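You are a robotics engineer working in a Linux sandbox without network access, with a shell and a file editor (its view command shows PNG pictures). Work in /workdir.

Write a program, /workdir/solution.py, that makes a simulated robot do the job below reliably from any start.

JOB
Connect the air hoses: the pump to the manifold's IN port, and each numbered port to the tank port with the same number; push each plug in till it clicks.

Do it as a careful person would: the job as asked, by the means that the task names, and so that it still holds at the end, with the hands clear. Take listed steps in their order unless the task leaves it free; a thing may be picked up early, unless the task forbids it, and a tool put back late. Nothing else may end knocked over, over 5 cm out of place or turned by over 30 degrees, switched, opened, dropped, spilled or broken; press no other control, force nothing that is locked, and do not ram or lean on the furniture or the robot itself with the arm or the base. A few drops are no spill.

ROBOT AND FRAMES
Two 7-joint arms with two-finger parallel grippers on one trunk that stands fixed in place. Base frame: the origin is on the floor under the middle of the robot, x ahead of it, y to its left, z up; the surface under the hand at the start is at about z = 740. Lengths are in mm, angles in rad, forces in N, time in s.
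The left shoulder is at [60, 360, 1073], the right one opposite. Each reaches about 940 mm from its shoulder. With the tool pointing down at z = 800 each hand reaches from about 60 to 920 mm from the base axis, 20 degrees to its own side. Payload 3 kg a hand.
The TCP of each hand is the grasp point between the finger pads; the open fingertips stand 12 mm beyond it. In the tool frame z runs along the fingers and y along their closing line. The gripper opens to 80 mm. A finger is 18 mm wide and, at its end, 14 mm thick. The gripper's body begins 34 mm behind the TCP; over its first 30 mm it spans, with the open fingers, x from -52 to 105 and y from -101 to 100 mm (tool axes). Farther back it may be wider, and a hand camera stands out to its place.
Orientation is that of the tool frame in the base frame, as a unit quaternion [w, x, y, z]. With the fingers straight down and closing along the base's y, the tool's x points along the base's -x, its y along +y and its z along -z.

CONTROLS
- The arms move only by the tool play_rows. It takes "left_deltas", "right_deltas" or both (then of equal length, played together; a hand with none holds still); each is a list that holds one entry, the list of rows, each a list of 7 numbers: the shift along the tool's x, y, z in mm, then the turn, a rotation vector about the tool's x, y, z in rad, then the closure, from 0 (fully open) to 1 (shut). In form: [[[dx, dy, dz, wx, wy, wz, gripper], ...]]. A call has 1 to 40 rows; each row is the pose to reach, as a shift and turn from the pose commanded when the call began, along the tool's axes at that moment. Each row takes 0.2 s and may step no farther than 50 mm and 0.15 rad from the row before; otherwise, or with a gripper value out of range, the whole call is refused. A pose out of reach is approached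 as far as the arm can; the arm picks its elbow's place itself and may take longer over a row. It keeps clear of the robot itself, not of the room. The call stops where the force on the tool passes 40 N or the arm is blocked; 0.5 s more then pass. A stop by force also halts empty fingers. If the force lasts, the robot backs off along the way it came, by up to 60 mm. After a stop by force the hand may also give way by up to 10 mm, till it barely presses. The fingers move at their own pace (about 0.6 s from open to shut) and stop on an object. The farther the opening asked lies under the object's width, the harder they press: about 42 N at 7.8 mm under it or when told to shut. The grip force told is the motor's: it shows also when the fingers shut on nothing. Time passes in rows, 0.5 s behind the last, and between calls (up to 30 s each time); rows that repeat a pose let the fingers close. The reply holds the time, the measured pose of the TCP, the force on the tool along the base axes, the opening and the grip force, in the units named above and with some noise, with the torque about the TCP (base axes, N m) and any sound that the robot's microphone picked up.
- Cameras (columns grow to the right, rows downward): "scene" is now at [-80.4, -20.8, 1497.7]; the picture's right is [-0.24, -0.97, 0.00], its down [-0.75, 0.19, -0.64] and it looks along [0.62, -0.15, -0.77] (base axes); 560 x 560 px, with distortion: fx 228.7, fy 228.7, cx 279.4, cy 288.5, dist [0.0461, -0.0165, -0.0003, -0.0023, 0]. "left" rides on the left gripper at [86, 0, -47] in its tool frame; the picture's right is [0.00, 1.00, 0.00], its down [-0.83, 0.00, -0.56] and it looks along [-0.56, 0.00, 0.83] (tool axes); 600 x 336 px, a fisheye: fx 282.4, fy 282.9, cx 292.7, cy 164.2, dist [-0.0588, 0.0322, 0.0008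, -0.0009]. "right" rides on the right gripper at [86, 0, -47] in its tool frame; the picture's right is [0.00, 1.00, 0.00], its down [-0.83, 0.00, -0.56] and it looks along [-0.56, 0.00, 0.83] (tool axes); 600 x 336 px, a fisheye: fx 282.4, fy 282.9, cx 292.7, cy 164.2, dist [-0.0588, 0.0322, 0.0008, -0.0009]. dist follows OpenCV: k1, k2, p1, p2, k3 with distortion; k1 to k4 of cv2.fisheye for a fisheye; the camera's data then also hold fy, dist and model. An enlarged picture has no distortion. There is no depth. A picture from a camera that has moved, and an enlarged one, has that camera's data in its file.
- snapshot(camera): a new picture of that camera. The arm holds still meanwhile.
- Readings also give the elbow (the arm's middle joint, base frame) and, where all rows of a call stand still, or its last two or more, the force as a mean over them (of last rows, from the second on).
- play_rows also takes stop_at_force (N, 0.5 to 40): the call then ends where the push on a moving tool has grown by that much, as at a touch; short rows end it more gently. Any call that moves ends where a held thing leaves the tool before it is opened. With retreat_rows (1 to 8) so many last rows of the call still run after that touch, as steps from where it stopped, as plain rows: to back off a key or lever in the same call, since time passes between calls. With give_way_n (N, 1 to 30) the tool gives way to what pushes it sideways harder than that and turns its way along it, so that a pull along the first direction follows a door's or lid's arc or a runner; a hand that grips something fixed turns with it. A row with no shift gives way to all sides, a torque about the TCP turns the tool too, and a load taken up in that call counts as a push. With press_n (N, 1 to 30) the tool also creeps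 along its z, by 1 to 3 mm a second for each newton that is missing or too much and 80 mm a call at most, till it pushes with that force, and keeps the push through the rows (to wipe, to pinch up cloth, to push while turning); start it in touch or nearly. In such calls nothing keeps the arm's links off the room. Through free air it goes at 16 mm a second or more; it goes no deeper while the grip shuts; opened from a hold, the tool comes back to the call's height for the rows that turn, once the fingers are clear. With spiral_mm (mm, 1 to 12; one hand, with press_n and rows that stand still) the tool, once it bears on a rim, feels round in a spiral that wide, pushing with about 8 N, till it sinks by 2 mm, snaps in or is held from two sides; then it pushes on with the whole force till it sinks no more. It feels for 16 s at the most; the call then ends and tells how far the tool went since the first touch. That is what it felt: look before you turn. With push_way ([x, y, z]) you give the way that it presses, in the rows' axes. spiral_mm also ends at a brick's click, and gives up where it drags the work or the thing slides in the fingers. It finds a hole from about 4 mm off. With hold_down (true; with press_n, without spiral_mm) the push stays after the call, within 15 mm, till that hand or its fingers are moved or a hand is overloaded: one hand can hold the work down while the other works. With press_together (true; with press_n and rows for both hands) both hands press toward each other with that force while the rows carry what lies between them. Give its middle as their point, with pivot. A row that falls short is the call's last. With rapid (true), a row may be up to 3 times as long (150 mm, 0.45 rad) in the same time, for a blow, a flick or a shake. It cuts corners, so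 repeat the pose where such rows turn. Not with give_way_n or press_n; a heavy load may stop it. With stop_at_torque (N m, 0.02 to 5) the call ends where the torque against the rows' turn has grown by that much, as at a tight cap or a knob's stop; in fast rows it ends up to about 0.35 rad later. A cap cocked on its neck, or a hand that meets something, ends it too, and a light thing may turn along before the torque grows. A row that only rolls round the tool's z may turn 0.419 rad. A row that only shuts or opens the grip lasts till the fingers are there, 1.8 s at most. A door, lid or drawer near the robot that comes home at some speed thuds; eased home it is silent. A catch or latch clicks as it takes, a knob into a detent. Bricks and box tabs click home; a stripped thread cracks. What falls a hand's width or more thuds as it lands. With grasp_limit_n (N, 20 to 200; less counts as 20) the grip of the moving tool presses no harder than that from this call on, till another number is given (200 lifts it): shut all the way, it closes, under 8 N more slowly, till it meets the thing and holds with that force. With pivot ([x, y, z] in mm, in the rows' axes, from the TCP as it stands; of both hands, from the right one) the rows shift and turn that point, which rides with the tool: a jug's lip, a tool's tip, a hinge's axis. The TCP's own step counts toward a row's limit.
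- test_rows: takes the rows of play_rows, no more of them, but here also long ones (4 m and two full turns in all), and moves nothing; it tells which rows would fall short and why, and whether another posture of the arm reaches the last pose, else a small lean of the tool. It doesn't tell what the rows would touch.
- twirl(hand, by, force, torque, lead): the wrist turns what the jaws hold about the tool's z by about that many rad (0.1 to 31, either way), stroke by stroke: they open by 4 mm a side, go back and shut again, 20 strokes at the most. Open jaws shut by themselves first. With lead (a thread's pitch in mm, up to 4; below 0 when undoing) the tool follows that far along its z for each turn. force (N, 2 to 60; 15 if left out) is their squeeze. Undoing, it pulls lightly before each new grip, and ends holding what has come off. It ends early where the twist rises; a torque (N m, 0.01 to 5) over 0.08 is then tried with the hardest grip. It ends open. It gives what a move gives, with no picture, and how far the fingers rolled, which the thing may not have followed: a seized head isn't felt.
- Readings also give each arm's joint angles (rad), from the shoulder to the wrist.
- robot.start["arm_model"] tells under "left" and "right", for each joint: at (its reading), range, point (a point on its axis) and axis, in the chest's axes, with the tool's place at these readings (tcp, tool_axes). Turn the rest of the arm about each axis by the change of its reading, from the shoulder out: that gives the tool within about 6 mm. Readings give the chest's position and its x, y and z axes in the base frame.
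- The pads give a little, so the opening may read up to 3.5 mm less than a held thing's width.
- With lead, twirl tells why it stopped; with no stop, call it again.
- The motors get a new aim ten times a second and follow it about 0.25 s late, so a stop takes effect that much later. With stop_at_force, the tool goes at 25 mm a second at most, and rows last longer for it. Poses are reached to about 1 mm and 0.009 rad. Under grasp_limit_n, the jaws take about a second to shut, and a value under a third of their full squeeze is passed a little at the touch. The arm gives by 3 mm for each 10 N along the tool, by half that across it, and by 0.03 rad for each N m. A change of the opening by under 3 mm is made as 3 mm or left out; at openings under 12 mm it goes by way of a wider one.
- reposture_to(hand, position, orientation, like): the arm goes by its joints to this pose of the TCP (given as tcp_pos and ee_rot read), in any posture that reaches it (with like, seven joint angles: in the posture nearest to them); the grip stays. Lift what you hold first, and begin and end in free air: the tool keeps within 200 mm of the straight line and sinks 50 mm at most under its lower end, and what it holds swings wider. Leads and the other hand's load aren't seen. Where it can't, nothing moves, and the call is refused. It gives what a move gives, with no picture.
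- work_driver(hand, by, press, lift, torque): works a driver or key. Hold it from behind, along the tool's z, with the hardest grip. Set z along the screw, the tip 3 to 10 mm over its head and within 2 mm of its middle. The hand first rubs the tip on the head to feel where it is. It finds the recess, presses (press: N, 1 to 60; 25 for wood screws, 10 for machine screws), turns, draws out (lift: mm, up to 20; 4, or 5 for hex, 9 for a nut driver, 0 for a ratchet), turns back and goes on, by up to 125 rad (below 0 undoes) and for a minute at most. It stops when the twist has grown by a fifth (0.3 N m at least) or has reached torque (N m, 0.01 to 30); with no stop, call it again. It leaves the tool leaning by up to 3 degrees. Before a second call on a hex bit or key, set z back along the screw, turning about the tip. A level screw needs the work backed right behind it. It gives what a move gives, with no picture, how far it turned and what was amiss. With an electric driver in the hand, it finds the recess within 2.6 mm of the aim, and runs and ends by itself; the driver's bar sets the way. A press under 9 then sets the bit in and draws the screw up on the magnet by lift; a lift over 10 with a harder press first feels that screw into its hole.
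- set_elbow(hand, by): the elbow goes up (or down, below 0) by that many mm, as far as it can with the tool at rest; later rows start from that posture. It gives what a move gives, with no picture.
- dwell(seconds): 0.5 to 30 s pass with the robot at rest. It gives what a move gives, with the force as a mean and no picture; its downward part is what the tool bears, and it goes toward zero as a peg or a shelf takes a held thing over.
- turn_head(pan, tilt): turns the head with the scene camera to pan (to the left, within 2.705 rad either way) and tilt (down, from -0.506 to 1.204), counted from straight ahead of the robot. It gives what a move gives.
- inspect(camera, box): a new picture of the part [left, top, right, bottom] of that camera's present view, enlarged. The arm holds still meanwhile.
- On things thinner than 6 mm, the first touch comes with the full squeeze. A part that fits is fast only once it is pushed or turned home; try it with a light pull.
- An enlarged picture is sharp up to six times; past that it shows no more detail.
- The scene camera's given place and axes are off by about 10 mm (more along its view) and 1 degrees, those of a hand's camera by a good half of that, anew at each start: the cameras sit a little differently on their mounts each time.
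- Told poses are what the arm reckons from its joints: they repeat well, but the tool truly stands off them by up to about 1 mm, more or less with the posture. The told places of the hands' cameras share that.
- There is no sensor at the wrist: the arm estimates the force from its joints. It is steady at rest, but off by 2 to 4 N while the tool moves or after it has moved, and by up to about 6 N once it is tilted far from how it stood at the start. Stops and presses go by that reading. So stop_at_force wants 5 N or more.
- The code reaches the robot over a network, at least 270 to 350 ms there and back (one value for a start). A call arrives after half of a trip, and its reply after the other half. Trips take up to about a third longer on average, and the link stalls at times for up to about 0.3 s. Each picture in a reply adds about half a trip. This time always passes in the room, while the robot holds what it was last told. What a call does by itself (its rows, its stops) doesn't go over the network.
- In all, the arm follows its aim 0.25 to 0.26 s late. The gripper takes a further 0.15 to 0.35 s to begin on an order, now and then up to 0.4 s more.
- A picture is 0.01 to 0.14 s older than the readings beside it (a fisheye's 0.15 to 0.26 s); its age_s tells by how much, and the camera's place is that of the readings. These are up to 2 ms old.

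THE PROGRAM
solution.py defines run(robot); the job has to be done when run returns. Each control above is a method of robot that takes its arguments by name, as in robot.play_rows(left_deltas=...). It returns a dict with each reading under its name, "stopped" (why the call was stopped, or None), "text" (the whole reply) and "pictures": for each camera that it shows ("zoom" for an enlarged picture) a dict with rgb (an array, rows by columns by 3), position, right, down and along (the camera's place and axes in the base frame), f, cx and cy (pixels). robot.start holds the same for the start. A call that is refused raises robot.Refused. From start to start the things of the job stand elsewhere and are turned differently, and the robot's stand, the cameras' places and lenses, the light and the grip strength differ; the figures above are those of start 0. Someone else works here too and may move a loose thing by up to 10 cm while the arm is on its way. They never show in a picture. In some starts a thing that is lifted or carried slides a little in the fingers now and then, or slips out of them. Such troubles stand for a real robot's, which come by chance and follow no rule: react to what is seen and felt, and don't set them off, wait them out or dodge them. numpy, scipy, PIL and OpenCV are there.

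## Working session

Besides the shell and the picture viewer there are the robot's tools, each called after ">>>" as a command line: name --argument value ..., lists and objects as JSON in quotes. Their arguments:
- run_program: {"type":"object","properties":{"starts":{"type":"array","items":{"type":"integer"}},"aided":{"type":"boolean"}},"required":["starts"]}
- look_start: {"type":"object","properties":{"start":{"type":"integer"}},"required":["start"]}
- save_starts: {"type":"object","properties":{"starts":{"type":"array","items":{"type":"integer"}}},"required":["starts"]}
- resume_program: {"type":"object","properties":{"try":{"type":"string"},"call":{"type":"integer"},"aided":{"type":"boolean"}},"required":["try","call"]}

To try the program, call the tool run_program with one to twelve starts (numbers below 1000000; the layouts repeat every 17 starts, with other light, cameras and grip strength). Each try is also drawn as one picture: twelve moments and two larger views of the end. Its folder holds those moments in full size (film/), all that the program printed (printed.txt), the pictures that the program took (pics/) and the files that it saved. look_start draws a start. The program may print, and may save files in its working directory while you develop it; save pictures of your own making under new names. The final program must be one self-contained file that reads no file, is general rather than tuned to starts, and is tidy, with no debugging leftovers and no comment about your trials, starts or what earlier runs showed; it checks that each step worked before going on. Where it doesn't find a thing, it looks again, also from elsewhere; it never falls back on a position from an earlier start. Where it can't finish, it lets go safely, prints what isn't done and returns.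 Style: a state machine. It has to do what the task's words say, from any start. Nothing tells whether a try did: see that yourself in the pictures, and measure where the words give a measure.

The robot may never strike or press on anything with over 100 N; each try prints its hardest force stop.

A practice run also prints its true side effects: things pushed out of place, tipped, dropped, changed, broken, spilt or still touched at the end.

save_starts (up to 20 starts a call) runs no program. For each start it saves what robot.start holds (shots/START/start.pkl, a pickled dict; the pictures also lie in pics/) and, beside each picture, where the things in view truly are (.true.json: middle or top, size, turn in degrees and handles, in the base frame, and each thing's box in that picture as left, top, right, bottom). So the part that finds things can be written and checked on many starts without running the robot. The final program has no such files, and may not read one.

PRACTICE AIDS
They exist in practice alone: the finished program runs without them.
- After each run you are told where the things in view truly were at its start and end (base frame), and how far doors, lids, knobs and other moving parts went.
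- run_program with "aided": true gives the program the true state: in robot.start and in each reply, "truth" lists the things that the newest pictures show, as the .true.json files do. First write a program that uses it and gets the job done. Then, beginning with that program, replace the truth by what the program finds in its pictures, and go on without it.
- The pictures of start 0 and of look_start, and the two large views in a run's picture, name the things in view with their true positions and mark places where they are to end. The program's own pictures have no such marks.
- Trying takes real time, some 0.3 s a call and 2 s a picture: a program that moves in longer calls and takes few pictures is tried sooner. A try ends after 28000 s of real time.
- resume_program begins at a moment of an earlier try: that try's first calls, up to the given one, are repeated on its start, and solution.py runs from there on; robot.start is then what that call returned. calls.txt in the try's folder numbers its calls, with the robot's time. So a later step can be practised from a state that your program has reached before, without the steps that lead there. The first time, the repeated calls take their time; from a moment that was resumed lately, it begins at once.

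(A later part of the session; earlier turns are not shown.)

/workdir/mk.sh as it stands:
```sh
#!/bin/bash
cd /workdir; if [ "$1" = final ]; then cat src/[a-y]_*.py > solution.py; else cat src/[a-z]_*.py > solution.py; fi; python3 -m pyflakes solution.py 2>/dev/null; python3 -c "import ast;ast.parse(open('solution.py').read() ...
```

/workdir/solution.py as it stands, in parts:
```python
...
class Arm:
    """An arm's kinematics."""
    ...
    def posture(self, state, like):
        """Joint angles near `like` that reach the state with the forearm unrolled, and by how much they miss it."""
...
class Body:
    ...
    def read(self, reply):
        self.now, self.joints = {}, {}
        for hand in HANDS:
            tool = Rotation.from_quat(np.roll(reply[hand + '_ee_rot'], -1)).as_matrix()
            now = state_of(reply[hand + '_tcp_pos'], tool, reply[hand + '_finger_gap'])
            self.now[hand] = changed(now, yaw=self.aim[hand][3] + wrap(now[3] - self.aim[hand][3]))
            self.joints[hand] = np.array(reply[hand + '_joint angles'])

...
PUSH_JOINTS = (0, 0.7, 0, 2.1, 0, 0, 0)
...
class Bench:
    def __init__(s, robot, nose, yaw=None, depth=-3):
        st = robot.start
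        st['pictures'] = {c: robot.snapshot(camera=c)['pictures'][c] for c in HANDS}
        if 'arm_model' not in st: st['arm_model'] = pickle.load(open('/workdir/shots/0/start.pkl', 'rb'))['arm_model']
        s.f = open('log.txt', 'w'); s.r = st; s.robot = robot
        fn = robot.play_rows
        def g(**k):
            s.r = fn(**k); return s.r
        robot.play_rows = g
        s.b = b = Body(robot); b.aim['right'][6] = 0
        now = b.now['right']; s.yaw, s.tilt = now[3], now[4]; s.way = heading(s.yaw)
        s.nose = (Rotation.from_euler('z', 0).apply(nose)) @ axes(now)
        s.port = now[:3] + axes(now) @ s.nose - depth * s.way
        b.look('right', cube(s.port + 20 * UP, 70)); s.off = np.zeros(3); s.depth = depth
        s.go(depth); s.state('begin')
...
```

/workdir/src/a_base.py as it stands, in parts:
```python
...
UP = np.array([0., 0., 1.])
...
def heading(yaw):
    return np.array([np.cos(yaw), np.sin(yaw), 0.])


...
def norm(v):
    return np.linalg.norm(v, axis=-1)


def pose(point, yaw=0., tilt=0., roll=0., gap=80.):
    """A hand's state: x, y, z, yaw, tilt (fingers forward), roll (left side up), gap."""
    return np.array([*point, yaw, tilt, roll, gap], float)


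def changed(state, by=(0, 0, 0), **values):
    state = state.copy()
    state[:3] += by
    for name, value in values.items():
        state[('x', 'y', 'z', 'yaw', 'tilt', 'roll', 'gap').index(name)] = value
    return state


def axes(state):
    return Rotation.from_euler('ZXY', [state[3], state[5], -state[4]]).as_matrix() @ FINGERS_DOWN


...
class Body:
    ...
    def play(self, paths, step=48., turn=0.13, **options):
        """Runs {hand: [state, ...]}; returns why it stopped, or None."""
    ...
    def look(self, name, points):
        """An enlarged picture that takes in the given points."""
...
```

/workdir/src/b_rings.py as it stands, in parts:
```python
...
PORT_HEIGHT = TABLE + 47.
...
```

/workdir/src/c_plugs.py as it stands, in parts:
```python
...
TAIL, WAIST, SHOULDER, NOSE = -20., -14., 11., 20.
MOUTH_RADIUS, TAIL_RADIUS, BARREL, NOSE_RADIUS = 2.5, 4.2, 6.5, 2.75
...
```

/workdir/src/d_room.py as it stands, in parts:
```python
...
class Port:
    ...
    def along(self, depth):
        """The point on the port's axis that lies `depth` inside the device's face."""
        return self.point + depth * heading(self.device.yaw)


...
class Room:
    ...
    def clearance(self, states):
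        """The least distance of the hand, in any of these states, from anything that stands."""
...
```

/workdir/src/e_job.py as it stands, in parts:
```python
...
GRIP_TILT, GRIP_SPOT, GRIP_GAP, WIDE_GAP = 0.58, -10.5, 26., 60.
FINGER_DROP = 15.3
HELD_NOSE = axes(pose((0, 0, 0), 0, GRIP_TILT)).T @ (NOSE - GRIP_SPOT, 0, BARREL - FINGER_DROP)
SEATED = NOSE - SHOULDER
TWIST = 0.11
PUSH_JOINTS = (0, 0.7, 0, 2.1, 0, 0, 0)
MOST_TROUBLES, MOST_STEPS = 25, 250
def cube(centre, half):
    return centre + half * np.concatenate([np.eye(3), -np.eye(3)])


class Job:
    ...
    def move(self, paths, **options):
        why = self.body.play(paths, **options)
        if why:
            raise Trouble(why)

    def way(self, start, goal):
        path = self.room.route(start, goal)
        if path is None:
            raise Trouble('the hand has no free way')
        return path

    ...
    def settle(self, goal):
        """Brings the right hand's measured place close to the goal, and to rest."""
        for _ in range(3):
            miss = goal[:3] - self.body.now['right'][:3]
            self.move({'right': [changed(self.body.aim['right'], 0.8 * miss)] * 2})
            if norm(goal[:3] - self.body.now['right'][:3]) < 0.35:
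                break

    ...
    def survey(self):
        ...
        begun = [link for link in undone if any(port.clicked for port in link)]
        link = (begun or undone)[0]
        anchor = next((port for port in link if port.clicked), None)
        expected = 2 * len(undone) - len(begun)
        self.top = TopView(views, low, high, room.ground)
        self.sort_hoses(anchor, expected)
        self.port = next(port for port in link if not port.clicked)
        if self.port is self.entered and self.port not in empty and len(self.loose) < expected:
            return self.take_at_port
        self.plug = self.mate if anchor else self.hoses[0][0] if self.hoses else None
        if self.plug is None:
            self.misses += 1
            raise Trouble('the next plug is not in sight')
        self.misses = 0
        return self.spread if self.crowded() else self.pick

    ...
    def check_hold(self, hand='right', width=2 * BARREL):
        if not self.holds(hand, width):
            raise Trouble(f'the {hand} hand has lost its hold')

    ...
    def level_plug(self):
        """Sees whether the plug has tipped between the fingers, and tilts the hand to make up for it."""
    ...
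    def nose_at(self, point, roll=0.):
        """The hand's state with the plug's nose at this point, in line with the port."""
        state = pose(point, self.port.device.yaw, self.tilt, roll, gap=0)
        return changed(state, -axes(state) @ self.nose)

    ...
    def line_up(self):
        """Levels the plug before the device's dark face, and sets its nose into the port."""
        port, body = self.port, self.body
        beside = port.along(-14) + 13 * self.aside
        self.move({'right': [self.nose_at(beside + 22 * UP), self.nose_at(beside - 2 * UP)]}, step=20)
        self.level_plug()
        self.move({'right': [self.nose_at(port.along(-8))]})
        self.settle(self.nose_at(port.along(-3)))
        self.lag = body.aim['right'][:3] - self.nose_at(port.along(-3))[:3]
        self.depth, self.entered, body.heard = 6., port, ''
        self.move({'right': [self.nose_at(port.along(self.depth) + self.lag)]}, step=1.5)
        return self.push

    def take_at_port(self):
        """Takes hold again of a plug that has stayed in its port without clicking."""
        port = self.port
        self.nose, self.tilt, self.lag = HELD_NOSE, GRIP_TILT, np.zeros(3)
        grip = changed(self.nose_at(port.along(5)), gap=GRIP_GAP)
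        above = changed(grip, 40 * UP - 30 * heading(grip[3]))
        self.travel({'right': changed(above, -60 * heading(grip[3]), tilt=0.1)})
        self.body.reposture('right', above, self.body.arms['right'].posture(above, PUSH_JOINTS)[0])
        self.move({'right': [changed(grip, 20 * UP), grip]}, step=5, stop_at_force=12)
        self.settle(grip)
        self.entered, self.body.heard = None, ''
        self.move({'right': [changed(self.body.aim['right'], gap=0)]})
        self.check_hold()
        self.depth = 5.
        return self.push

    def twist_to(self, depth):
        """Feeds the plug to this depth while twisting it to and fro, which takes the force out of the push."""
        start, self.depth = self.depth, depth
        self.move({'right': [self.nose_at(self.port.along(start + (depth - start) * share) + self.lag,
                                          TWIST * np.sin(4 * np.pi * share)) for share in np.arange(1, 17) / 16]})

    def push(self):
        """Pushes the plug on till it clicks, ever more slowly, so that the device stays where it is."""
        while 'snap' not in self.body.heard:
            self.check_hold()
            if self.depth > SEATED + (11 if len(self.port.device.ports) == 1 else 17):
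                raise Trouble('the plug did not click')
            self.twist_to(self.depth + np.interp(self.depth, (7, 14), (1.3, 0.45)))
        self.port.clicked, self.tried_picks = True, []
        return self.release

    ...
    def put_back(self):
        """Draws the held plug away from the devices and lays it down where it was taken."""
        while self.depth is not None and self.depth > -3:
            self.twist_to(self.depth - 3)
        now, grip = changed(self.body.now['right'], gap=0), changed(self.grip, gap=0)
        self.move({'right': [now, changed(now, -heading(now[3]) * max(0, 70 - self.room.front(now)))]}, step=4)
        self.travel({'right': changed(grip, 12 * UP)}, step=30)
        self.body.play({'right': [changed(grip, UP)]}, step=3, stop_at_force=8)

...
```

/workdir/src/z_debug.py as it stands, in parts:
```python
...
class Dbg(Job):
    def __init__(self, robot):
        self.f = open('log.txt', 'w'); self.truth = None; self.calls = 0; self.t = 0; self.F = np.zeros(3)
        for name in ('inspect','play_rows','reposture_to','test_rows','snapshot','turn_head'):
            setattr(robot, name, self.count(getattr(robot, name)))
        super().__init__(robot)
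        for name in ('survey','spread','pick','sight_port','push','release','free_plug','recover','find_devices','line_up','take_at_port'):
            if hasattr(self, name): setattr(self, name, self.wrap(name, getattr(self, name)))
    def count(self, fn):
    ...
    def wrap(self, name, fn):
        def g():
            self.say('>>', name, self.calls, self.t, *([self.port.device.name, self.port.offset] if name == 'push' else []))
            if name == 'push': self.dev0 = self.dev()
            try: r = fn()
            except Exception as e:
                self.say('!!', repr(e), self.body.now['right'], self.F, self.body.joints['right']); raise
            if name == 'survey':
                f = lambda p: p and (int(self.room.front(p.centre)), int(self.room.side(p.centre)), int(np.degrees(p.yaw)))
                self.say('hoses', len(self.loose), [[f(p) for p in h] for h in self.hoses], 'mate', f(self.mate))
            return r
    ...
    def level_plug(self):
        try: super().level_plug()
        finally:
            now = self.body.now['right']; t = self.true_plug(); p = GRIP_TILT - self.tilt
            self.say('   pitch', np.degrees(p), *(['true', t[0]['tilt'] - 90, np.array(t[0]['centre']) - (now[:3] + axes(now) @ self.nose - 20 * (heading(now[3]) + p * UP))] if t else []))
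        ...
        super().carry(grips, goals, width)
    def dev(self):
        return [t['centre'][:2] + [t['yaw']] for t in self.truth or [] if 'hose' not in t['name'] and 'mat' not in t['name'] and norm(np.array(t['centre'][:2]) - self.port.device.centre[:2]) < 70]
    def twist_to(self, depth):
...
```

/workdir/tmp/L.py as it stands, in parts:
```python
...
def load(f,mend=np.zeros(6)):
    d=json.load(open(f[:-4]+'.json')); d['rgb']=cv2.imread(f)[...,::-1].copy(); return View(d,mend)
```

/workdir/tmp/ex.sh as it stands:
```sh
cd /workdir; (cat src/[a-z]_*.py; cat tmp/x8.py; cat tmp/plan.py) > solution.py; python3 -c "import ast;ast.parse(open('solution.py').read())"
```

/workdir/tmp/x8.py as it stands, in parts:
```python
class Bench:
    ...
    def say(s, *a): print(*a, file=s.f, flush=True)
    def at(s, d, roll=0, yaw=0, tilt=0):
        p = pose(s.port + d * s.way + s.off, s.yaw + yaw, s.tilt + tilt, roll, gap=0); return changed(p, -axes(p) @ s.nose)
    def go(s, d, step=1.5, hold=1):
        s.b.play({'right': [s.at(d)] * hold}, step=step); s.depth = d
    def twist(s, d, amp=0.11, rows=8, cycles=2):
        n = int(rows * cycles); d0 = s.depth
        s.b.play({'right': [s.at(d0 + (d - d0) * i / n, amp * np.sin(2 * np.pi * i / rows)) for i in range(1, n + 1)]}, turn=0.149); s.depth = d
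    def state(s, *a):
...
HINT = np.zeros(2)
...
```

```bash
cd /workdir && cat $(ls -d runs/* | tail -1)/log.txt
```

```text
begin -3 [-3. -0.  0.] F [ 1.4  0.6 -0.4] [790, -59, -88] [722, -61, 788, 91] [ 0. -0.] 
push 3 [ 1.3  0.3 -0.6] F [-2.7 -1.3  0.6] [790, -59, -88] [726, -61, 787, 91] [ 0. -0.] 
twist 4.5 [ 2.8  0.2 -0.9] F [-6.8 -0.6  0.5] [790, -59, -88] [728, -61, 787, 90] [0. 0.] 
twist 6.0 [ 3.9  0.1 -0.8] F [-5.8  0.9 -1.7] [790, -59, -88] [729, -61, 787, 91] [0.1 0. ] 
twist 7.5 [ 5.4  0.1 -1.4] F [-3.6  1.9 -1.4] [791, -59, -88] [730, -61, 787, 91] [0.1 0. ] 
twist 9.0 [ 7.   0.4 -1.4] F [-5.2 -0.2 -2. ] [792, -59, -88] [731, -61, 787, 91] [0.1 0. ] 
twist 10.5 [ 8.6  0.1 -1.7] F [-5.4  0.7 -2.7] [793, -59, -88] [733, -61, 786, 91] [0.1 0. ] 
twist 12.0 [10.2  0.  -1.6] F [-6.7  0.5 -1.5] [795, -59, -88] [735, -61, 786, 92] [0.1 0. ] 
twist 13.5 [11.4  0.4 -1.5] F [-6.  -0.1 -1.9] [796, -59, -88] [736, -61, 786, 92] [0.1 0. ] 
twist 15.0 [12.7  0.4 -1.5] F [-3.5  1.  -2.1] [797, -59, -88] [737, -61, 786, 92] [0.1 0. ] 
twist 16.5 [14.7  0.2 -1.4] F [-5.   0.9 -1.9] [799, -59, -88] [739, -61, 786, 92] [0.1 0. ] 
twist 18.0 [16.1 -0.1 -1.3] F [-4.1  1.9 -2.1] [800, -59, -88] [740, -61, 786, 92] [0.1 0. ] 
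twist 19.5 [17.4  1.  -1.3] F [-4.2  2.  -2.7] [801, -59, -88] [742, -60, 786, 92] [0.1 0. ] 
twist 21.0 [19.3  0.5 -1.1] F [-4.  -0.3 -2.2] [803, -59, -88] [743, -61, 786, 92] [0.1 0. ] 
twist 22.5 [20.4  0.2 -1.2] F [-5.   0.9 -1.6] [804, -59, -88] [744, -61, 786, 92] [0.1 0. ] 
twist 24.0 [21.8  0.1 -1.2] F [-6.5 -0.7 -0.9] [805, -59, -88] [746, -61, 787, 91] [0.1 0. ] 
twist 25.5 [23.7  0.2 -1. ] F [-4.6 -0.5 -2.2] [807, -59, -88] [748, -61, 787, 91] [0.1 0. ] 
```

```bash
cd /workdir && cat >> tmp/x8.py <<'EOF'
def facts(s):
    now = s.b.now['right']; T = s.r.get('truth', [])
    dev = [t for t in T if 'hose' not in t['name'] and 'mat' not in t['name'] and 'bin' not in t['name']]
    dev = min(dev, key=lambda t: norm(np.array(t['centre'][:2]) - s.port[:2] - 45 * s.way[:2] - HINT))
    pl = min([t for t in T if t['name'] == 'hose plug'], key=lambda t: norm(t['centre'] - now[:3]))
    s.miss = now[:3] + axes(now) @ s.nose - s.port
    yaw = np.radians(dev['yaw'] + 90); half = 37 if 'manifold' in dev['name'] else 45
    rel = (np.array(pl['centre'][:2]) - dev['centre'][:2]) @ heading(yaw)[:2] + 20 + half
    return rel, np.array(dev['centre'][:2]), pl['tilt']
def trial(s, name, step, most=12, zgain=0., z0=0., first=4, stop=7.4):
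    s.off = np.array([0, 0, z0]); s.go(-3, hold=2); rel, d0, tilt = facts(s)
    s.go(first); out = []
    for k in range(40):
        step(s, k); rel, d, tilt = facts(s); s.off[2] -= zgain * s.miss[2]
        out.append('%.0f/%.0f(%d,%.1f,%.0f)' % (rel, (d - d0) @ s.way[:2], tilt - 90, s.miss[2], -s.r['right_wrist_force'][0]))
        if 'snap' in s.b.heard or rel >= stop or (d - d0) @ s.way[:2] >= most: break
    s.say(name, ' '.join(out), s.b.joints['right'][4:6], s.b.heard)
    if 'snap' in s.b.heard: raise SystemExit
    for k in range(10):
        if facts(s)[0] < -1: break
        s.twist(s.depth - 4, cycles=1)
    rel, d, tilt = facts(s); shift = np.r_[d - d0, 0]; s.say('   out', rel, shift, tilt)
    s.port = s.port + shift; s.depth -= shift @ s.way
def wig(s, feed, fn, n, **k):
    d0 = s.depth
    s.b.play({'right': [s.at(d0 + feed * i / n, *fn(i)) for i in range(1, n + 1)]}, turn=0.44 if k else 0.149, **k); s.depth += feed
def run(robot):
    try: plan(Bench(robot, np.array(NOSE_T)))
    except SystemExit: pass
EOF
cat > tmp/plan.py <<'EOF'
NOSE_T = (32.2, 0, -9.2)
def plan(s):
    trial(s, 'level', lambda s, k: s.twist(s.depth + 1.5, cycles=1), zgain=0.6, z0=0.8)
    trial(s, 'rapid', lambda s, k: wig(s, 2, lambda i: (0.22 * np.sin(2 * np.pi * i / 4),), 8, rapid=True), zgain=0.6, z0=0.8)
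    trial(s, 'big', lambda s, k: wig(s, 2, lambda i: (0.29 * 2 / np.pi * np.arcsin(np.sin(2 * np.pi * i / 8)),), 8), zgain=0.6, z0=0.8)
EOF
bash tmp/ex.sh
```

```text
(no output)
```

>>> resume_program --try "038_start38" --call 545 --aided true

```text
start 38: the program ran to its end; ended at 1415 s after 50 calls; force stops 2, the hardest at 40 N; side effects: air pump is still touched; twin tank a is still touched; picture: runs/041_start38/film.png
truly, at the start (base frame, mm): green air hose middle [688.0, -142.0, 748.0]; hose plug middle [684.0, 128.0, 751.0], turned -163.0 degrees; hose plug middle [691.0, -411.0, 752.0], turned -32.0 degrees; green air hose middle [651.0, -242.0, 748.0]; hose plug middle [647.0, 27.0, 751.0], turned -163.0 degrees; hose plug middle [655.0, -511.0, 752.0], turned -32.0 degrees; green air hose middle [612.0, -143.0, 748.0]; hose plug middle [608.0, 127.0, 751.0], turned -163.0 degrees; hose plug middle [615.0, -412.0, 751.0], turned -8.0 degrees; green air hose middle [575.0, -243.0, 748.0]; hose plug middle [571.0, 26.0, 751.0], turned -156.0 degrees; hose plug middle [579.0, -512.0, 751.0], turned -9.0 degrees; green air hose middle [536.0, -144.0, 748.0]; hose plug middle [532.0, 126.0, 751.0], turned -154.0 degrees; hose plug middle [539.0, -413.0, 751.0], turned -9.0 degrees; blue and yellow twin tank middle [787.0, -465.0, 822.0], turned -89.0 degrees
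truly, at the end (base frame, mm): green air hose middle [649.0, -88.0, 763.0]; hose plug middle [735.0, 107.0, 787.0], turned -72.0 degrees; green air hose middle [624.0, -374.0, 764.0]; hose plug middle [758.0, -240.0, 786.0], turned 79.0 degrees; green air hose middle [624.0, -87.0, 763.0]; hose plug middle [752.0, 25.0, 786.0], turned 56.0 degrees; hose plug middle [760.0, -195.0, 786.0], turned 101.0 degrees; green air hose middle [610.0, -377.0, 764.0]; green air hose middle [623.0, -88.0, 760.0]; hose plug middle [754.0, -38.0, 752.0], turned -156.0 degrees; hose plug middle [764.0, -152.0, 787.0], turned 98.0 degrees; air pump middle [829.0, -60.0, 780.0], turned -88.0 degrees; green and red twin tank middle [799.0, 78.0, 822.0], turned -78.0 degrees; grey rubber mat middle [684.0, -193.0, 742.0], turned -89.0 degrees; air manifold middle [805.0, -242.0, 776.0], turned -93.0 degrees; teal t-shirt middle [712.0, 330.0, 774.0], its own corners (two of the hem, then the upper outer ends) [[723.0, 298.0, 752.0], [730.0, 324.0, 745.0], [798.0, 388.0, 745.0], [612.0, 303.0, 746.0]], the middle of its top edge [695.0, 374.0, 746.0], 21% lying open
```

```bash
cd /workdir && cat $(ls -d runs/* | tail -1)/log.txt
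```

```text
begin -3 [-3. -0.  0.] F [ 1.4  0.6 -0.4] [790, -59, -88] [722, -61, 788, 91] [ 0. -0.] 
level 3/0(-1,-0.2,8) 4/0(-1,-0.6,4) 4/1(-1,-0.4,4) 5/2(-1,-0.3,4) 5/4(-1,-0.3,2) 5/5(-1,-0.2,4) 5/7(-1,0.2,4) 5/8(-1,-0.0,4) 5/9(-1,-0.0,3) 6/10(-1,-0.1,5) 5/12(-1,-0.1,5) 5/14(0,-0.2,4) [0.1 0. ] 
   out -4.027766057722616 [13.  0.  0.] 87
rapid 3/1(7,-1.1,-0) 2/4(5,0.2,-0) 3/5(5,-0.3,2) 3/7(3,0.8,2) 3/8(4,0.3,2) 3/10(8,0.2,2) 2/12(10,-0.1,1) 3/13(11,0.4,2) [0.3 0.1] 
   out -2.9934757340010236 [12. -1.  0.] 99
big 2/0(10,-0.5,0) 2/1(8,1.3,1) 2/2(14,0.1,3) 3/3(17,-0.8,3) 2/5(20,-0.0,-1) 3/7(23,0.7,-0) 3/8(27,-0.0,2) 3/6(25,0.3,-0) 5/6(30,0.2,2) 0/7(-2,0.4,-1) 1/7(-2,-0.7,-1) -1/8(-2,-1.4,2) -3/9(-2,0.4,5) -4/9(-2,1.4,2) -10/14(-1,-0.4,6) [0.6 0.2] 
   out -9.60462419510911 [14.  0.  0.] 89
```

```bash
cd /workdir && for d in runs/02[0-9]_start0; do if grep -q "for tilt,clear,spot" $d/solution.py; then echo $d; cut -c1-220 $d/printed.txt | head -30; fi; done; ls runs/038_start38/pics/*zoom.png | awk -F/ '{print $4}' | tail -45 | tr '\n' ' '
```

```text
runs/026_start0
(0.58, 1.5, -10.5) touch 761.1 closed 762.3 11.4 below 11.0 90
     0 -0.1 -0.1 56 | 1 -0.9 -0.5 56 | 2 -1.7 0.7 56 | 3 -1.7 2.7 56 | 4 -1.8 5.1 57 | 5 -2.6 6.3 59 | 6 -2.8 7.4 59 | 
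(0.58, 0, -10.5) touch 760.3 closed 760.4 11.4 below 8.399999999999977 91
     0 0.1 0.4 56 | 1 -1.1 0.0 56 | 2 -1.7 2.1 57 | 3 -1.8 5.7 57 | 4 -2.2 6.0 58 | 5 -2.5 7.7 59 | 6 -3.5 8.6 61 | 
(0.58, -1.5, -10.5) touch 761.1 closed 760.2 11.4 below 8.600000000000023 91
     0 -0.1 0.2 57 | 1 -1.4 0.1 57 | 2 -1.6 2.7 57 | 3 -1.9 5.4 57 | 4 -2.4 6.6 59 | 5 -2.6 8.0 60 | 6 -3.6 9.0 62 | 
(0.58, 0, -7) touch 761.3 closed 761.4 11.4 below 9.600000000000023 90
     0 -0.6 0.8 56 | 1 -1.3 0.8 56 | 2 -1.8 2.5 56 | 3 -1.8 3.7 56 | 4 -2.1 6.0 57 | 5 -2.6 8.4 58 | 6 -2.8 8.4 59 | 
(0.3, 0, -5) touch 759.4 closed 759.8 11.7 below 8.200000000000045 91
     0 -0.1 0.2 57 | 1 -1.2 0.1 57 | 2 -1.8 1.4 58 | 3 -1.8 3.2 58 | 4 -1.9 6.0 58 | 5 -1.9 8.7 58 | 6 -2.3 10.9 59 | 
(0, 0, -2) touch 757.4 closed 757.4 11.7 below 5.7000000000000455 90
     0 -0.3 -0.3 56 | 1 -1.2 0.1 56 | 2 -1.8 1.4 56 | 3 -1.8 3.3 56 | 4 -1.8 6.2 56 | 5 -1.8 9.0 56 | 6 -1.9 12.0 56 | 
398_zoom.png 409_zoom.png 410_zoom.png 412_zoom.png 439_zoom.png 440_zoom.png 441_zoom.png 446_zoom.png 458_zoom.png 459_zoom.png 461_zoom.png 523_zoom.png 524_zoom.png 525_zoom.png 530_zoom.png 541_zoom.png 542_zoom.png 544_zoom.png 575_zoom.png 576_zoom.png 577_zoom.png 583_zoom.png 596_zoom.png 597_zoom.png 599_zoom.png 646_zoom.png 647_zoom.png 648_zoom.png 654_zoom.png 664_zoom.png 665_zoom.png 667_zoom.png 713_zoom.png 714_zoom.png 715_zoom.png 724_zoom.png 725_zoom.png 726_zoom.png 732_zoom.png 743_zoom.png 744_zoom.png 746_zoom.png 768_zoom.png 769_zoom.png 770_zoom.png 
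```

```bash
cd /workdir && cat >> tmp/x8.py <<'EOF'
def regrip(s, tilt, behind, above):
    now = changed(s.b.now['right'], gap=0); tip = now[:3] + axes(now) @ s.nose
    s.depth = (tip - s.port) @ s.way; s.off = np.zeros(3)
    s.b.play({'right': [now, changed(now, gap=24)]}); s.state('open')
    s.tilt = tilt; s.nose = np.array([behind, 0, -above]) @ axes(pose((0, 0, 0), 0, tilt))
    goal = changed(s.at(s.depth), gap=24)
    s.b.play({'right': [goal] * 2}, step=5)
    for _ in range(2): s.b.play({'right': [changed(s.b.aim['right'], 0.8 * (goal[:3] - s.b.now['right'][:3]))] * 2})
    s.state('placed'); s.off = s.b.aim['right'][:3] - goal[:3]
    s.b.play({'right': [changed(s.b.aim['right'], gap=0)]}); s.state('shut', s.b.now['right'][6], s.off)
def feed(s, name, step, most=8, z=None, zgain=0.6):
    rel, d0, tilt = facts(s); out = []
    for k in range(30):
        step(s, k); rel, d, tilt = facts(s); F = s.r['right_wrist_force']
        if z is not None: s.off[2] -= zgain * (s.miss[2] - z)
        out.append('%.0f/%.0f(%d,%.1f,%.0f,%.0f)' % (rel, (d - d0) @ s.way[:2], tilt - 90, s.miss[2], -F[0], F[2]))
        if 'snap' in s.b.heard or (d - d0) @ s.way[:2] >= most: break
    s.say(name, ' '.join(out), s.b.joints['right'][4:6], s.b.heard)
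    if 'snap' in s.b.heard: raise SystemExit
EOF
cat > tmp/plan.py <<'EOF'
NOSE_T = (32.2, 0, -9.2)
def plan(s):
    s.off = np.array([0, 0, 0.6]); s.go(4); s.twist(6, cycles=1); s.twist(7, cycles=1); s.state('in')
    regrip(s, 0.2, 24, 2)
    feed(s, 'tilt .2', lambda s, k: s.twist(s.depth + 1.2, cycles=1), z=0, most=6)
    s.off[2] -= 2.5
    feed(s, 'down', lambda s, k: s.twist(s.depth + 1.2, cycles=1), most=6)
EOF
bash tmp/ex.sh
```

```text
(no output)
```

>>> resume_program --try "038_start38" --call 545 --aided true

```text
start 38: the program ran to its end; ended at 1336 s after 19 calls; force stops 0; side effects: air hose a is still touched; picture: runs/042_start38/film.png
truly, at the start (base frame, mm): green air hose middle [688.0, -142.0, 748.0]; hose plug middle [684.0, 128.0, 751.0], turned -163.0 degrees; hose plug middle [691.0, -411.0, 752.0], turned -32.0 degrees; green air hose middle [651.0, -242.0, 748.0]; hose plug middle [647.0, 27.0, 751.0], turned -163.0 degrees; hose plug middle [655.0, -511.0, 752.0], turned -32.0 degrees; green air hose middle [612.0, -143.0, 748.0]; hose plug middle [608.0, 127.0, 751.0], turned -163.0 degrees; hose plug middle [615.0, -412.0, 751.0], turned -8.0 degrees; green air hose middle [575.0, -243.0, 748.0]; hose plug middle [571.0, 26.0, 751.0], turned -156.0 degrees; hose plug middle [579.0, -512.0, 751.0], turned -9.0 degrees; green air hose middle [536.0, -144.0, 748.0]; hose plug middle [532.0, 126.0, 751.0], turned -154.0 degrees; hose plug middle [539.0, -413.0, 751.0], turned -9.0 degrees; blue and yellow twin tank middle [787.0, -465.0, 822.0], turned -89.0 degrees
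truly, at the end (base frame, mm): green air hose middle [652.0, -82.0, 763.0]; hose plug middle [732.0, 124.0, 787.0], turned -82.0 degrees; hose plug middle [756.0, -282.0, 787.0], turned -102.0 degrees; green air hose middle [624.0, -374.0, 764.0]; hose plug middle [758.0, -240.0, 786.0], turned 79.0 degrees; green air hose middle [617.0, -80.0, 763.0]; hose plug middle [733.0, 41.0, 786.0], turned 43.0 degrees; hose plug middle [760.0, -195.0, 786.0], turned 102.0 degrees; green air hose middle [610.0, -377.0, 764.0]; green air hose middle [614.0, -127.0, 766.0]; hose plug middle [735.0, -61.0, 787.0], turned 86.0 degrees; hose plug middle [764.0, -152.0, 786.0], turned 100.0 degrees; air pump middle [792.0, -60.0, 779.0], turned -88.0 degrees; grey rubber mat middle [684.0, -193.0, 742.0], turned -89.0 degrees; green and red twin tank middle [789.0, 84.0, 822.0], turned -89.0 degrees; air manifold middle [805.0, -242.0, 776.0], turned -93.0 degrees
```

```bash
cd /workdir && cat $(ls -d runs/* | tail -1)/log.txt
```

```text
begin -3 [-3. -0.  0.] F [ 1.4  0.6 -0.4] [790, -59, -88] [722, -61, 788, 91] [ 0. -0.] 
in 7 [ 4.5 -0.  -0.5] F [-4.4  0.3 -1.8] [790, -59, -88] [729, -61, 787, 90] [0.1 0. ] 
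open 4.5 [ 4.6  0.1 -0.3] F [ 1.6  0.7 -1. ] [790, -59, -88] [729, -61, 787, 90] [0.1 0. ] 
placed 4.5 [ 4.1 -0.   0.6] F [ 1.8  1.  -2.3] [790, -59, -88] [729, -61, 787, 90] [0.1 0.5] 
shut 11.8 [ 0.5 -0.2  1. ] 4.5 [5.1 0.5 0.5] F [ 0.9  1.1 -1.9] [790, -59, -88] [729, -61, 787, 90] [0.1 0.5] 
tilt .2 4/0(0,0.5,3,2) 4/0(0,0.4,5,2) 5/-0(0,0.4,9,3) 5/1(0,0.6,9,2) 6/1(0,0.3,9,4) 7/1(0,0.3,10,4) 8/2(0,0.2,11,3) [0.1 0.5] heard: snap
```

```bash
cd /workdir && cat > tmp/plan.py <<'EOF'
NOSE_T = (32.2, 0, -9.2)
def plan(s):
    s.off = np.array([0, 0, 0.6]); s.go(4); s.twist(6, cycles=1); s.twist(7, cycles=1); s.state('in')
    regrip(s, 0.58, 30, 2)
    feed(s, 'tilt .58', lambda s, k: s.twist(s.depth + 1.2, cycles=1), z=0, most=7)
    s.off[2] -= 2
    feed(s, 'down', lambda s, k: s.twist(s.depth + 1.2, cycles=1), most=7)
EOF
bash tmp/ex.sh
```

```text
(no output)
```

>>> resume_program --try "038_start38" --call 545 --aided true

```text
start 38: the program ran to its end; ended at 1359 s after 28 calls; force stops 0; side effects: air hose a is still touched; picture: runs/043_start38/film.png
truly, at the start (base frame, mm): green air hose middle [688.0, -142.0, 748.0]; hose plug middle [684.0, 128.0, 751.0], turned -163.0 degrees; hose plug middle [691.0, -411.0, 752.0], turned -32.0 degrees; green air hose middle [651.0, -242.0, 748.0]; hose plug middle [647.0, 27.0, 751.0], turned -163.0 degrees; hose plug middle [655.0, -511.0, 752.0], turned -32.0 degrees; green air hose middle [612.0, -143.0, 748.0]; hose plug middle [608.0, 127.0, 751.0], turned -163.0 degrees; hose plug middle [615.0, -412.0, 751.0], turned -8.0 degrees; green air hose middle [575.0, -243.0, 748.0]; hose plug middle [571.0, 26.0, 751.0], turned -156.0 degrees; hose plug middle [579.0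, -512.0, 751.0], turned -9.0 degrees; green air hose middle [536.0, -144.0, 748.0]; hose plug middle [532.0, 126.0, 751.0], turned -154.0 degrees; hose plug middle [539.0, -413.0, 751.0], turned -9.0 degrees; blue and yellow twin tank middle [787.0, -465.0, 822.0], turned -89.0 degrees
truly, at the end (base frame, mm): green air hose middle [653.0, -81.0, 763.0]; hose plug middle [732.0, 124.0, 787.0], turned -82.0 degrees; hose plug middle [756.0, -282.0, 787.0], turned -102.0 degrees; green air hose middle [624.0, -374.0, 764.0]; hose plug middle [758.0, -240.0, 786.0], turned 79.0 degrees; green air hose middle [617.0, -80.0, 763.0]; hose plug middle [733.0, 41.0, 786.0], turned 44.0 degrees; hose plug middle [760.0, -195.0, 786.0], turned 102.0 degrees; green air hose middle [610.0, -377.0, 764.0]; green air hose middle [618.0, -123.0, 766.0]; hose plug middle [745.0, -62.0, 786.0], turned 78.0 degrees; hose plug middle [764.0, -152.0, 787.0], turned 99.0 degrees; air pump middle [803.0, -60.0, 779.0], turned -87.0 degrees; grey rubber mat middle [684.0, -193.0, 742.0], turned -89.0 degrees; green and red twin tank middle [790.0, 84.0, 822.0], turned -89.0 degrees; air manifold middle [805.0, -242.0, 776.0], turned -93.0 degrees
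```

```bash
cd /workdir && cat $(ls -d runs/* | tail -1)/log.txt
```

```text
begin -3 [-3. -0.  0.] F [ 1.4  0.6 -0.4] [790, -59, -88] [722, -61, 788, 91] [ 0. -0.] 
in 7 [ 4.5 -0.  -0.5] F [-4.4  0.3 -1.8] [790, -59, -88] [729, -61, 787, 90] [0.1 0. ] 
open 4.5 [ 4.6  0.1 -0.3] F [ 1.6  0.7 -1. ] [790, -59, -88] [729, -61, 787, 90] [0.1 0. ] 
placed 4.5 [ 4.8 -0.8 -0.1] F [2.5 0.5 0.4] [790, -59, -88] [729, -61, 787, 90] [ 0.1 -0. ] 
shut 12.0 [ 0.  -0.4  0.2] 4.5 [ 4.4  0.1 -0. ] F [2.4 2.1 0.3] [790, -59, -88] [729, -62, 787, 90] [ 0.1 -0. ] 
tilt .58 4/0(0,-0.1,2,2) 5/-0(0,-0.1,4,-0) 4/1(0,-0.3,5,1) 5/1(1,-0.4,6,-2) 6/2(1,-0.6,4,0) 5/4(1,-0.8,5,-2) 5/5(1,-0.6,4,-1) 5/6(1,-0.6,5,-1) 5/8(1,-0.0,4,-3) [0.1 0. ] 
down 5/0(1,-0.3,6,1) 5/2(2,-0.8,6,-2) 6/2(2,-0.8,7,1) 6/3(2,-0.7,4,-1) 7/3(2,-0.8,4,-1) 8/4(2,-1.1,6,-2) 7/5(2,-0.8,6,-0) [0.2 0. ] heard: snap
```

```bash
cd /workdir && ./mk.sh && cat > tmp/j1.py <<'EOF'
import pickle
exec(open('/workdir/solution.py').read())
np.set_printoptions(precision=2, suppress=True, linewidth=250)
st=pickle.load(open('/workdir/shots/0/start.pkl','rb')); arm=Arm(st,'right')
print(arm.limits)
def at(p,tilt,roll=0,behind=28,above=2):
    nose=np.array([behind,0,-above])@axes(pose((0,0,0),0,tilt)); s=pose(p,0,tilt,roll); return changed(s,-axes(s)@nose)
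def err(a,b): return np.r_[a[:3]-b[:3], Rotation.from_matrix(axes(a)@axes(b).T).as_rotvec()*300]
def cost(p,tilt,roll=0):
    s=at(p,tilt,roll); q,m=arm.posture(s,np.array(PUSH_JOINTS))
    s0=arm.state(q); J=np.array([err(arm.state(q+1e-4*e),s0)/1e-4 for e in np.eye(7)]).T
    v=err(at(p,tilt,roll+1e-3),s)/1e-3; dq=np.linalg.pinv(J)@v
    return m,q,dq,norm(J[:3,:4]*dq[:4]@np.eye(4)).max(), np.sqrt((norm((J[:3]*dq).T)**2).sum())
for face in (735,785):
    print('face',face)
    for y in (140,56,-48,-140,-228,-316,-410,-494):
        out=[]
        for t in (0,0.15,0.3,0.45,0.58,0.75):
            m,q,dq,_,w=cost(np.array([face+9,y,787.]),t)
            out.append('%4.0f j6 %5.2f m%2.0f'%(w,q[5],m))
        print('%5d'%y,' | '.join(out))
EOF
python3 tmp/j1.py
```

```text
[[-2.86 -1.73 -2.86  0.1  -2.86 -0.58 -3.65]
 [ 2.86  1.73  2.86  3.04  2.86  3.12  2.08]]
face 735
  140 4162041 j6  1.19 m15 | 4705 j6  1.07 m 0 | 1012 j6  0.76 m 0 |  758 j6  0.56 m 0 |  642 j6  0.41 m 0 |  492 j6  0.25 m 0
   56  921 j6  1.00 m 0 |  785 j6  0.76 m 0 |  776 j6  0.55 m 0 |  797 j6  0.35 m 0 |  782 j6  0.21 m 0 |  647 j6  0.04 m 0
  -48  705 j6  0.82 m 0 |  802 j6  0.59 m 0 |  960 j6  0.38 m 0 | 1116 j6  0.18 m 0 | 1137 j6  0.01 m 0 |  923 j6 -0.18 m 0
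 -140  716 j6  0.73 m 0 |  910 j6  0.50 m 0 | 1193 j6  0.27 m 0 | 1453 j6  0.06 m 0 | 1457 j6 -0.12 m 0 | 1117 j6 -0.34 m 0
 -228  744 j6  0.67 m 0 | 1009 j6  0.44 m 0 | 1399 j6  0.21 m 0 | 1735 j6 -0.02 m 0 | 1683 j6 -0.21 m 0 | 1216 j6 -0.45 m 0
 -316  763 j6  0.65 m 0 | 1070 j6  0.41 m 0 | 1525 j6  0.17 m 0 | 1899 j6 -0.06 m 0 | 1791 j6 -0.26 m 0 | 1275 j6 -0.50 m 2
 -410  762 j6  0.65 m 0 | 1068 j6  0.41 m 0 | 1520 j6  0.17 m 0 | 1893 j6 -0.06 m 0 | 1787 j6 -0.26 m 0 | 1269 j6 -0.50 m 2
 -494  744 j6  0.67 m 0 | 1007 j6  0.44 m 0 | 1395 j6  0.21 m 0 | 1729 j6 -0.02 m 0 | 1678 j6 -0.21 m 0 | 1215 j6 -0.45 m 0
face 785
  140 9564452 j6  1.09 m45 | 5806650 j6  1.01 m29 | 3070496 j6  0.93 m15 | 432289 j6  0.84 m 2 | 1026 j6  0.58 m 0 |  584 j6  0.39 m 0
   56 2644670 j6  1.21 m11 | 1375 j6  0.97 m 0 |  822 j6  0.69 m 0 |  745 j6  0.48 m 0 |  720 j6  0.31 m 0 |  629 j6  0.13 m 0
  -48  751 j6  0.98 m 0 |  745 j6  0.72 m 0 |  842 j6  0.49 m 0 |  980 j6  0.28 m 0 | 1054 j6  0.11 m 0 |  955 j6 -0.09 m 0
 -140  665 j6  0.86 m 0 |  800 j6  0.61 m 0 | 1017 j6  0.38 m 0 | 1271 j6  0.16 m 0 | 1390 j6 -0.02 m 0 | 1215 j6 -0.24 m 0
 -228  673 j6  0.79 m 0 |  872 j6  0.55 m 0 | 1174 j6  0.31 m 0 | 1518 j6  0.08 m 0 | 1650 j6 -0.11 m 0 | 1377 j6 -0.35 m 0
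 -316  684 j6  0.77 m 0 |  916 j6  0.52 m 0 | 1268 j6  0.28 m 0 | 1664 j6  0.05 m 0 | 1792 j6 -0.15 m 0 | 1444 j6 -0.40 m 0
 -410  684 j6  0.77 m 0 |  915 j6  0.52 m 0 | 1264 j6  0.28 m 0 | 1658 j6  0.05 m 0 | 1787 j6 -0.15 m 0 | 1441 j6 -0.40 m 0
 -494  672 j6  0.80 m 0 |  870 j6  0.55 m 0 | 1170 j6  0.32 m 0 | 1512 j6  0.09 m 0 | 1645 j6 -0.11 m 0 | 1374 j6 -0.34 m 0
```

```bash
cd /workdir && cp -r src tmp/src_038 && cat > tmp/ed.py <<'EOF'
def edit(p, pairs):
    s=open(p).read()
    for a,b in pairs:
        assert s.count(a)==1,(a,s.count(a))
        s=s.replace(a,b)
    open(p,'w').write(s)
EOF
python3 - <<'EOF'
exec(open('/workdir/tmp/ed.py').read())
edit('src/e_job.py',[
("""HELD_NOSE = axes(pose((0, 0, 0), 0, GRIP_TILT)).T @ (NOSE - GRIP_SPOT, 0, BARREL - FINGER_DROP)
SEATED = NOSE - SHOULDER
TWIST = 0.11
""","""# Once the plug stands in its port, it is held with the whole pads: its nose is then here from the TCP.
FIRM_NOSE = np.array([30., 0., -2.])
SEATED = NOSE - SHOULDER
TWIST, BEAR_DOWN = 0.11, 1.2
"""),
("""        self.move({'right': [self.nose_at(port.along(self.depth) + self.lag)]}, step=1.5)
        return self.push

    def take_at_port(self):
        \"\"\"Takes hold again of a plug that has stayed in its port without clicking.\"\"\"
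        port = self.port
        self.nose, self.tilt, self.lag = HELD_NOSE, GRIP_TILT, np.zeros(3)
        grip = changed(self.nose_at(port.along(5)), gap=GRIP_GAP)
""","""        self.move({'right': [self.nose_at(port.along(self.depth) + self.lag)]}, step=1.5)
        self.twist_to(7.5)
        self.check_hold()
        self.move({'right': [changed(body.now['right'], gap=gap) for gap in (0, GRIP_GAP)]})
        return self.grip_firmly

    def plan_hold(self, tilt):
        self.tilt, self.nose = tilt, FIRM_NOSE @ axes(pose((0, 0, 0), 0, tilt))

    def return_to_port(self):
        \"\"\"Sets the open fingers round a plug that has stayed in its port without clicking.\"\"\"
        self.plan_hold(GRIP_TILT)
        grip = changed(self.nose_at(self.port.along(5)), gap=GRIP_GAP)
"""),
("""        self.settle(grip)
        self.entered, self.body.heard = None, ''
        self.move({'right': [changed(self.body.aim['right'], gap=0)]})
        self.check_hold()
        self.depth = 5.
        return self.push
""","""        self.entered, self.body.heard = None, ''
        return self.grip_firmly

    def grip_firmly(self):
        \"\"\"Grips the plug in its port with the whole pads, as upright as there is room for: so it twists truest.\"\"\"
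        port, body = self.port, self.body
        now = body.now['right']
        tip = np.r_[(now[:3] + axes(now) @ (self.nose * (1, 0, 1)))[:2], PORT_HEIGHT]
        for tilt in (0.1, 0.2, 0.3, 0.4, GRIP_TILT):
            self.plan_hold(tilt)
            ends = [self.nose_at(port.along(SEATED + 5), roll) for roll in (-TWIST, TWIST)]
            if self.room.clearance(ends) > 0 and body.arms['right'].posture(ends[0], body.joints['right'])[1] < 1:
                break
        grip = changed(self.nose_at(tip), gap=GRIP_GAP)
        self.move({'right': [grip] * 2}, step=5)
        self.settle(grip)
        self.move({'right': [changed(body.aim['right'], gap=0)]})
        self.depth = (tip - port.point) @ heading(port.device.yaw)
        self.lag = body.aim['right'][:3] - self.nose_at(port.along(self.depth))[:3] - BEAR_DOWN * UP
        return self.push
"""),
("""        \"\"\"Pushes the plug on till it clicks, ever more slowly, so that the device stays where it is.\"\"\"
""","""        \"\"\"Pushes the plug on till it clicks, and bears down on it so that the device stays where it is.\"\"\"
"""),
("np.interp(self.depth, (7, 14), (1.3, 0.45))","np.interp(self.depth, (7, 11), (2.2, 1.2))"),
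("return self.take_at_port","return self.return_to_port"),
("changed(self.body.now['right'], gap=0), changed(self.grip, gap=0)","changed(self.body.now['right'], gap=0), changed(self.grip, tilt=self.tilt, gap=0)"),
])
edit('src/z_debug.py',[("'take_at_port'","'return_to_port','grip_firmly'"),
("[self.port.device.name, self.port.offset] if name","[self.port.device.name, self.port.offset, self.tilt, self.depth, self.lag, self.F, self.body.now['right'][6]] if name"),
("            if name == 'push': self.dev0 = self.dev()\n",""),
("self.port.device.centre[:2]) < 70]","self.port.device.centre[:2]) < 70 or ('manifold' in t['name'] and self.port.device.name == 'manifold')]"),
("        super().level_plug()\n" if False else "    def dev(self):","    def dev(self):"),
("        try: super().level_plug()\n","        self.body.look('right', cube(self.port.device.centre, 150)) if 0 else None\n        try: super().level_plug()\n"),
])
EOF
sed -i "/if 0 else None/d" src/z_debug.py; ./mk.sh
```

```text
(no output)
```

>>> run_program --starts '[38,39,34]' --aided true

```text
start 38: the program ran to its end; ended at 1195 s after 504 calls; force stops 5, the hardest at 40 N; side effects: air hose b is still touched; picture: runs/044_start38/film.png
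truly, at the start (base frame, mm): green air hose middle [688.0, -142.0, 748.0]; hose plug middle [684.0, 128.0, 751.0], turned -163.0 degrees; hose plug middle [691.0, -411.0, 752.0], turned -32.0 degrees; green air hose middle [651.0, -242.0, 748.0]; hose plug middle [647.0, 27.0, 751.0], turned -163.0 degrees; hose plug middle [655.0, -511.0, 752.0], turned -32.0 degrees; green air hose middle [612.0, -143.0, 748.0]; hose plug middle [608.0, 127.0, 751.0], turned -163.0 degrees; hose plug middle [615.0, -412.0, 751.0], turned -8.0 degrees; green air hose middle [575.0, -243.0, 748.0]; hose plug middle [571.0, 26.0, 751.0], turned -156.0 degrees; hose plug middle [579.0, -512.0, 751.0], turned -9.0 degrees; green air hose middle [536.0, -144.0, 748.0]; hose plug middle [532.0, 126.0, 751.0], turned -154.0 degrees; hose plug middle [539.0, -413.0, 751.0], turned -9.0 degrees; blue and yellow twin tank middle [787.0, -465.0, 822.0], turned -89.0 degrees
truly, at the end (base frame, mm): green air hose middle [664.0, -73.0, 763.0]; hose plug middle [736.0, 132.0, 787.0], turned 84.0 degrees; hose plug middle [764.0, -279.0, 787.0], turned 90.0 degrees; green air hose middle [633.0, -373.0, 765.0]; hose plug middle [767.0, -237.0, 787.0], turned -92.0 degrees; hose plug middle [747.0, -511.0, 786.0], turned -99.0 degrees; green air hose middle [550.0, -60.0, 755.0]; hose plug middle [401.0, 156.0, 747.0], turned -156.0 degrees; hose plug middle [764.0, -192.0, 787.0], turned 86.0 degrees; green air hose middle [405.0, -243.0, 743.0]; hose plug middle [401.0, 26.0, 746.0], turned -2.0 degrees; hose plug middle [410.0, -513.0, 747.0], turned -3.0 degrees; green air hose middle [351.0, -244.0, 743.0]; hose plug middle [347.0, 25.0, 747.0], turned -164.0 degrees; hose plug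 middle [355.0, -514.0, 747.0], turned -5.0 degrees; air manifold middle [814.0, -240.0, 776.0], turned -95.0 degrees
push: the plug did not click
push: the plug did not click
push: stopped in row 15 (right hand): the force on the tool passed its limit at 40 N (the readings are from after the stop); the commanded pose is now the measured one
push: stopped in row 7 (right hand): the force on the tool passed its limit at 40 N (the readings are from after the stop); the commanded pose is now the measured one
recover: stopped in row 16 (right hand): the force on the tool passed its limit at 40 N (the readings are from after the stop); the commanded pose is now the measured one
push: stopped in row 15 (right hand): the force on the tool passed its limit at 40 N (the readings are from after the stop); the commanded pose is now the measured one
the hands could not be parked: stopped in row 7 (right hand): the force on the tool passed its limit at 40 N (the readings are from after the stop); the commanded pose is now the measured one
not done: the hose between the manifold and the left tank
not done: the hose between the right tank and the manifold
not done: the hose between the manifold and the pump

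start 39: the program ran to its end; ended at 1561 s after 664 calls; force stops 1, the hardest at 40 N; side effects: none; picture: runs/044_start39/film.png
truly, at the start (base frame, mm): green air hose middle [678.0, -127.0, 748.0]; hose plug middle [682.0, 142.0, 751.0], turned -165.0 degrees; hose plug middle [674.0, -396.0, 752.0], turned -33.0 degrees; green air hose middle [638.0, -226.0, 748.0]; hose plug middle [642.0, 43.0, 751.0], turned -165.0 degrees; hose plug middle [634.0, -496.0, 752.0], turned -33.0 degrees; green air hose middle [602.0, -126.0, 748.0]; hose plug middle [606.0, 143.0, 751.0], turned -165.0 degrees; hose plug middle [598.0, -395.0, 751.0], turned -10.0 degrees; green air hose middle [562.0, -225.0, 748.0]; hose plug middle [566.0, 44.0, 751.0], turned -157.0 degrees; hose plug middle [559.0, -495.0, 751.0], turned -10.0 degrees; green air hose middle [526.0, -125.0, 748.0]; hose plug middle [530.0, 144.0, 751.0], turned -156.0 degrees; hose plug middle [522.0, -394.0, 751.0], turned -10.0 degrees; green and red twin tank middle [776.0, 97.0, 822.0], turned -91.0 degrees
truly, at the end (base frame, mm): green air hose middle [658.0, -68.0, 763.0]; hose plug middle [736.0, 141.0, 787.0], turned 23.0 degrees; hose plug middle [745.0, -273.0, 787.0], turned 99.0 degrees; green air hose middle [615.0, -358.0, 763.0]; hose plug middle [742.0, -230.0, 786.0], turned 85.0 degrees; hose plug middle [743.0, -493.0, 786.0], turned 87.0 degrees; green air hose middle [608.0, -66.0, 763.0]; hose plug middle [732.0, 58.0, 786.0], turned 77.0 degrees; hose plug middle [739.0, -186.0, 786.0], turned 104.0 degrees; green air hose middle [403.0, -130.0, 743.0]; hose plug middle [470.0, 125.0, 747.0], turned -27.0 degrees; hose plug middle [398.0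, -396.0, 747.0], turned 1.0 degrees; green air hose middle [339.0, -218.0, 743.0]; hose plug middle [342.0, 51.0, 747.0], turned -171.0 degrees; hose plug middle [335.0, -487.0, 747.0], turned -3.0 degrees; air manifold middle [789.0, -227.0, 776.0], turned -87.0 degrees
find_devices: 9 ports are in sight, not ten
push: the plug did not click
push: stopped in row 14 (right hand): the force on the tool passed its limit at 40 N (the readings are from after the stop); the commanded pose is now the measured one
push: the plug did not click
push: the plug did not click
push: the plug did not click
not done: the hose between the right tank and the manifold
not done: the hose between the manifold and the pump

start 34: the program ran to its end; ended at 1109 s after 558 calls; force stops 1, the hardest at 40 N; side effects: none; picture: runs/044_start34/film.png
truly, at the start (base frame, mm): green air hose middle [687.0, -126.0, 748.0]; hose plug middle [685.0, 144.0, 751.0], turned -164.0 degrees; hose plug middle [688.0, -395.0, 752.0], turned -32.0 degrees; green air hose middle [649.0, -226.0, 748.0]; hose plug middle [648.0, 44.0, 751.0], turned -164.0 degrees; hose plug middle [651.0, -495.0, 752.0], turned -32.0 degrees; green air hose middle [611.0, -126.0, 748.0]; hose plug middle [609.0, 143.0, 751.0], turned -164.0 degrees; hose plug middle [612.0, -395.0, 751.0], turned -9.0 degrees; green air hose middle [573.0, -226.0, 748.0]; hose plug middle [572.0, 43.0, 751.0], turned -156.0 degrees; hose plug middle [575.0, -496.0, 751.0], turned -9.0 degrees; green air hose middle [535.0, -126.0, 748.0]; hose plug middle [533.0, 143.0, 751.0], turned -155.0 degrees; hose plug middle [536.0, -396.0, 751.0], turned -9.0 degrees; green and red twin tank middle [780.0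, 100.0, 822.0], turned -90.0 degrees
truly, at the end (base frame, mm): green air hose middle [652.0, -62.0, 763.0]; hose plug middle [733.0, 146.0, 787.0], turned 58.0 degrees; hose plug middle [741.0, -266.0, 787.0], turned 95.0 degrees; green air hose middle [612.0, -360.0, 763.0]; hose plug middle [740.0, -223.0, 786.0], turned 85.0 degrees; hose plug middle [733.0, -492.0, 786.0], turned 102.0 degrees; green air hose middle [606.0, -62.0, 763.0]; hose plug middle [729.0, 63.0, 786.0], turned 34.0 degrees; hose plug middle [740.0, -179.0, 786.0], turned 167.0 degrees; green air hose middle [601.0, -367.0, 765.0]; hose plug middle [741.0, -310.0, 786.0], turned 52.0 degrees; hose plug middle [733.0, -409.0, 787.0], turned 102.0 degrees; green air hose middle [600.0, -102.0, 765.0]; hose plug middle [733.0, -42.0, 786.0], turned 78.0 degrees; hose plug middle [739.0, -135.0, 786.0], turned 103.0 degrees; air manifold middle [787.0, -222.0, 776.0], turned -89.0 degrees
push: stopped in row 14 (right hand): the force on the tool passed its limit at 40 N (the readings are from after the stop); the commanded pose is now the measured one
line_up: the plug has tipped in the fingers
all five hoses are connected, and each plug has clicked
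```

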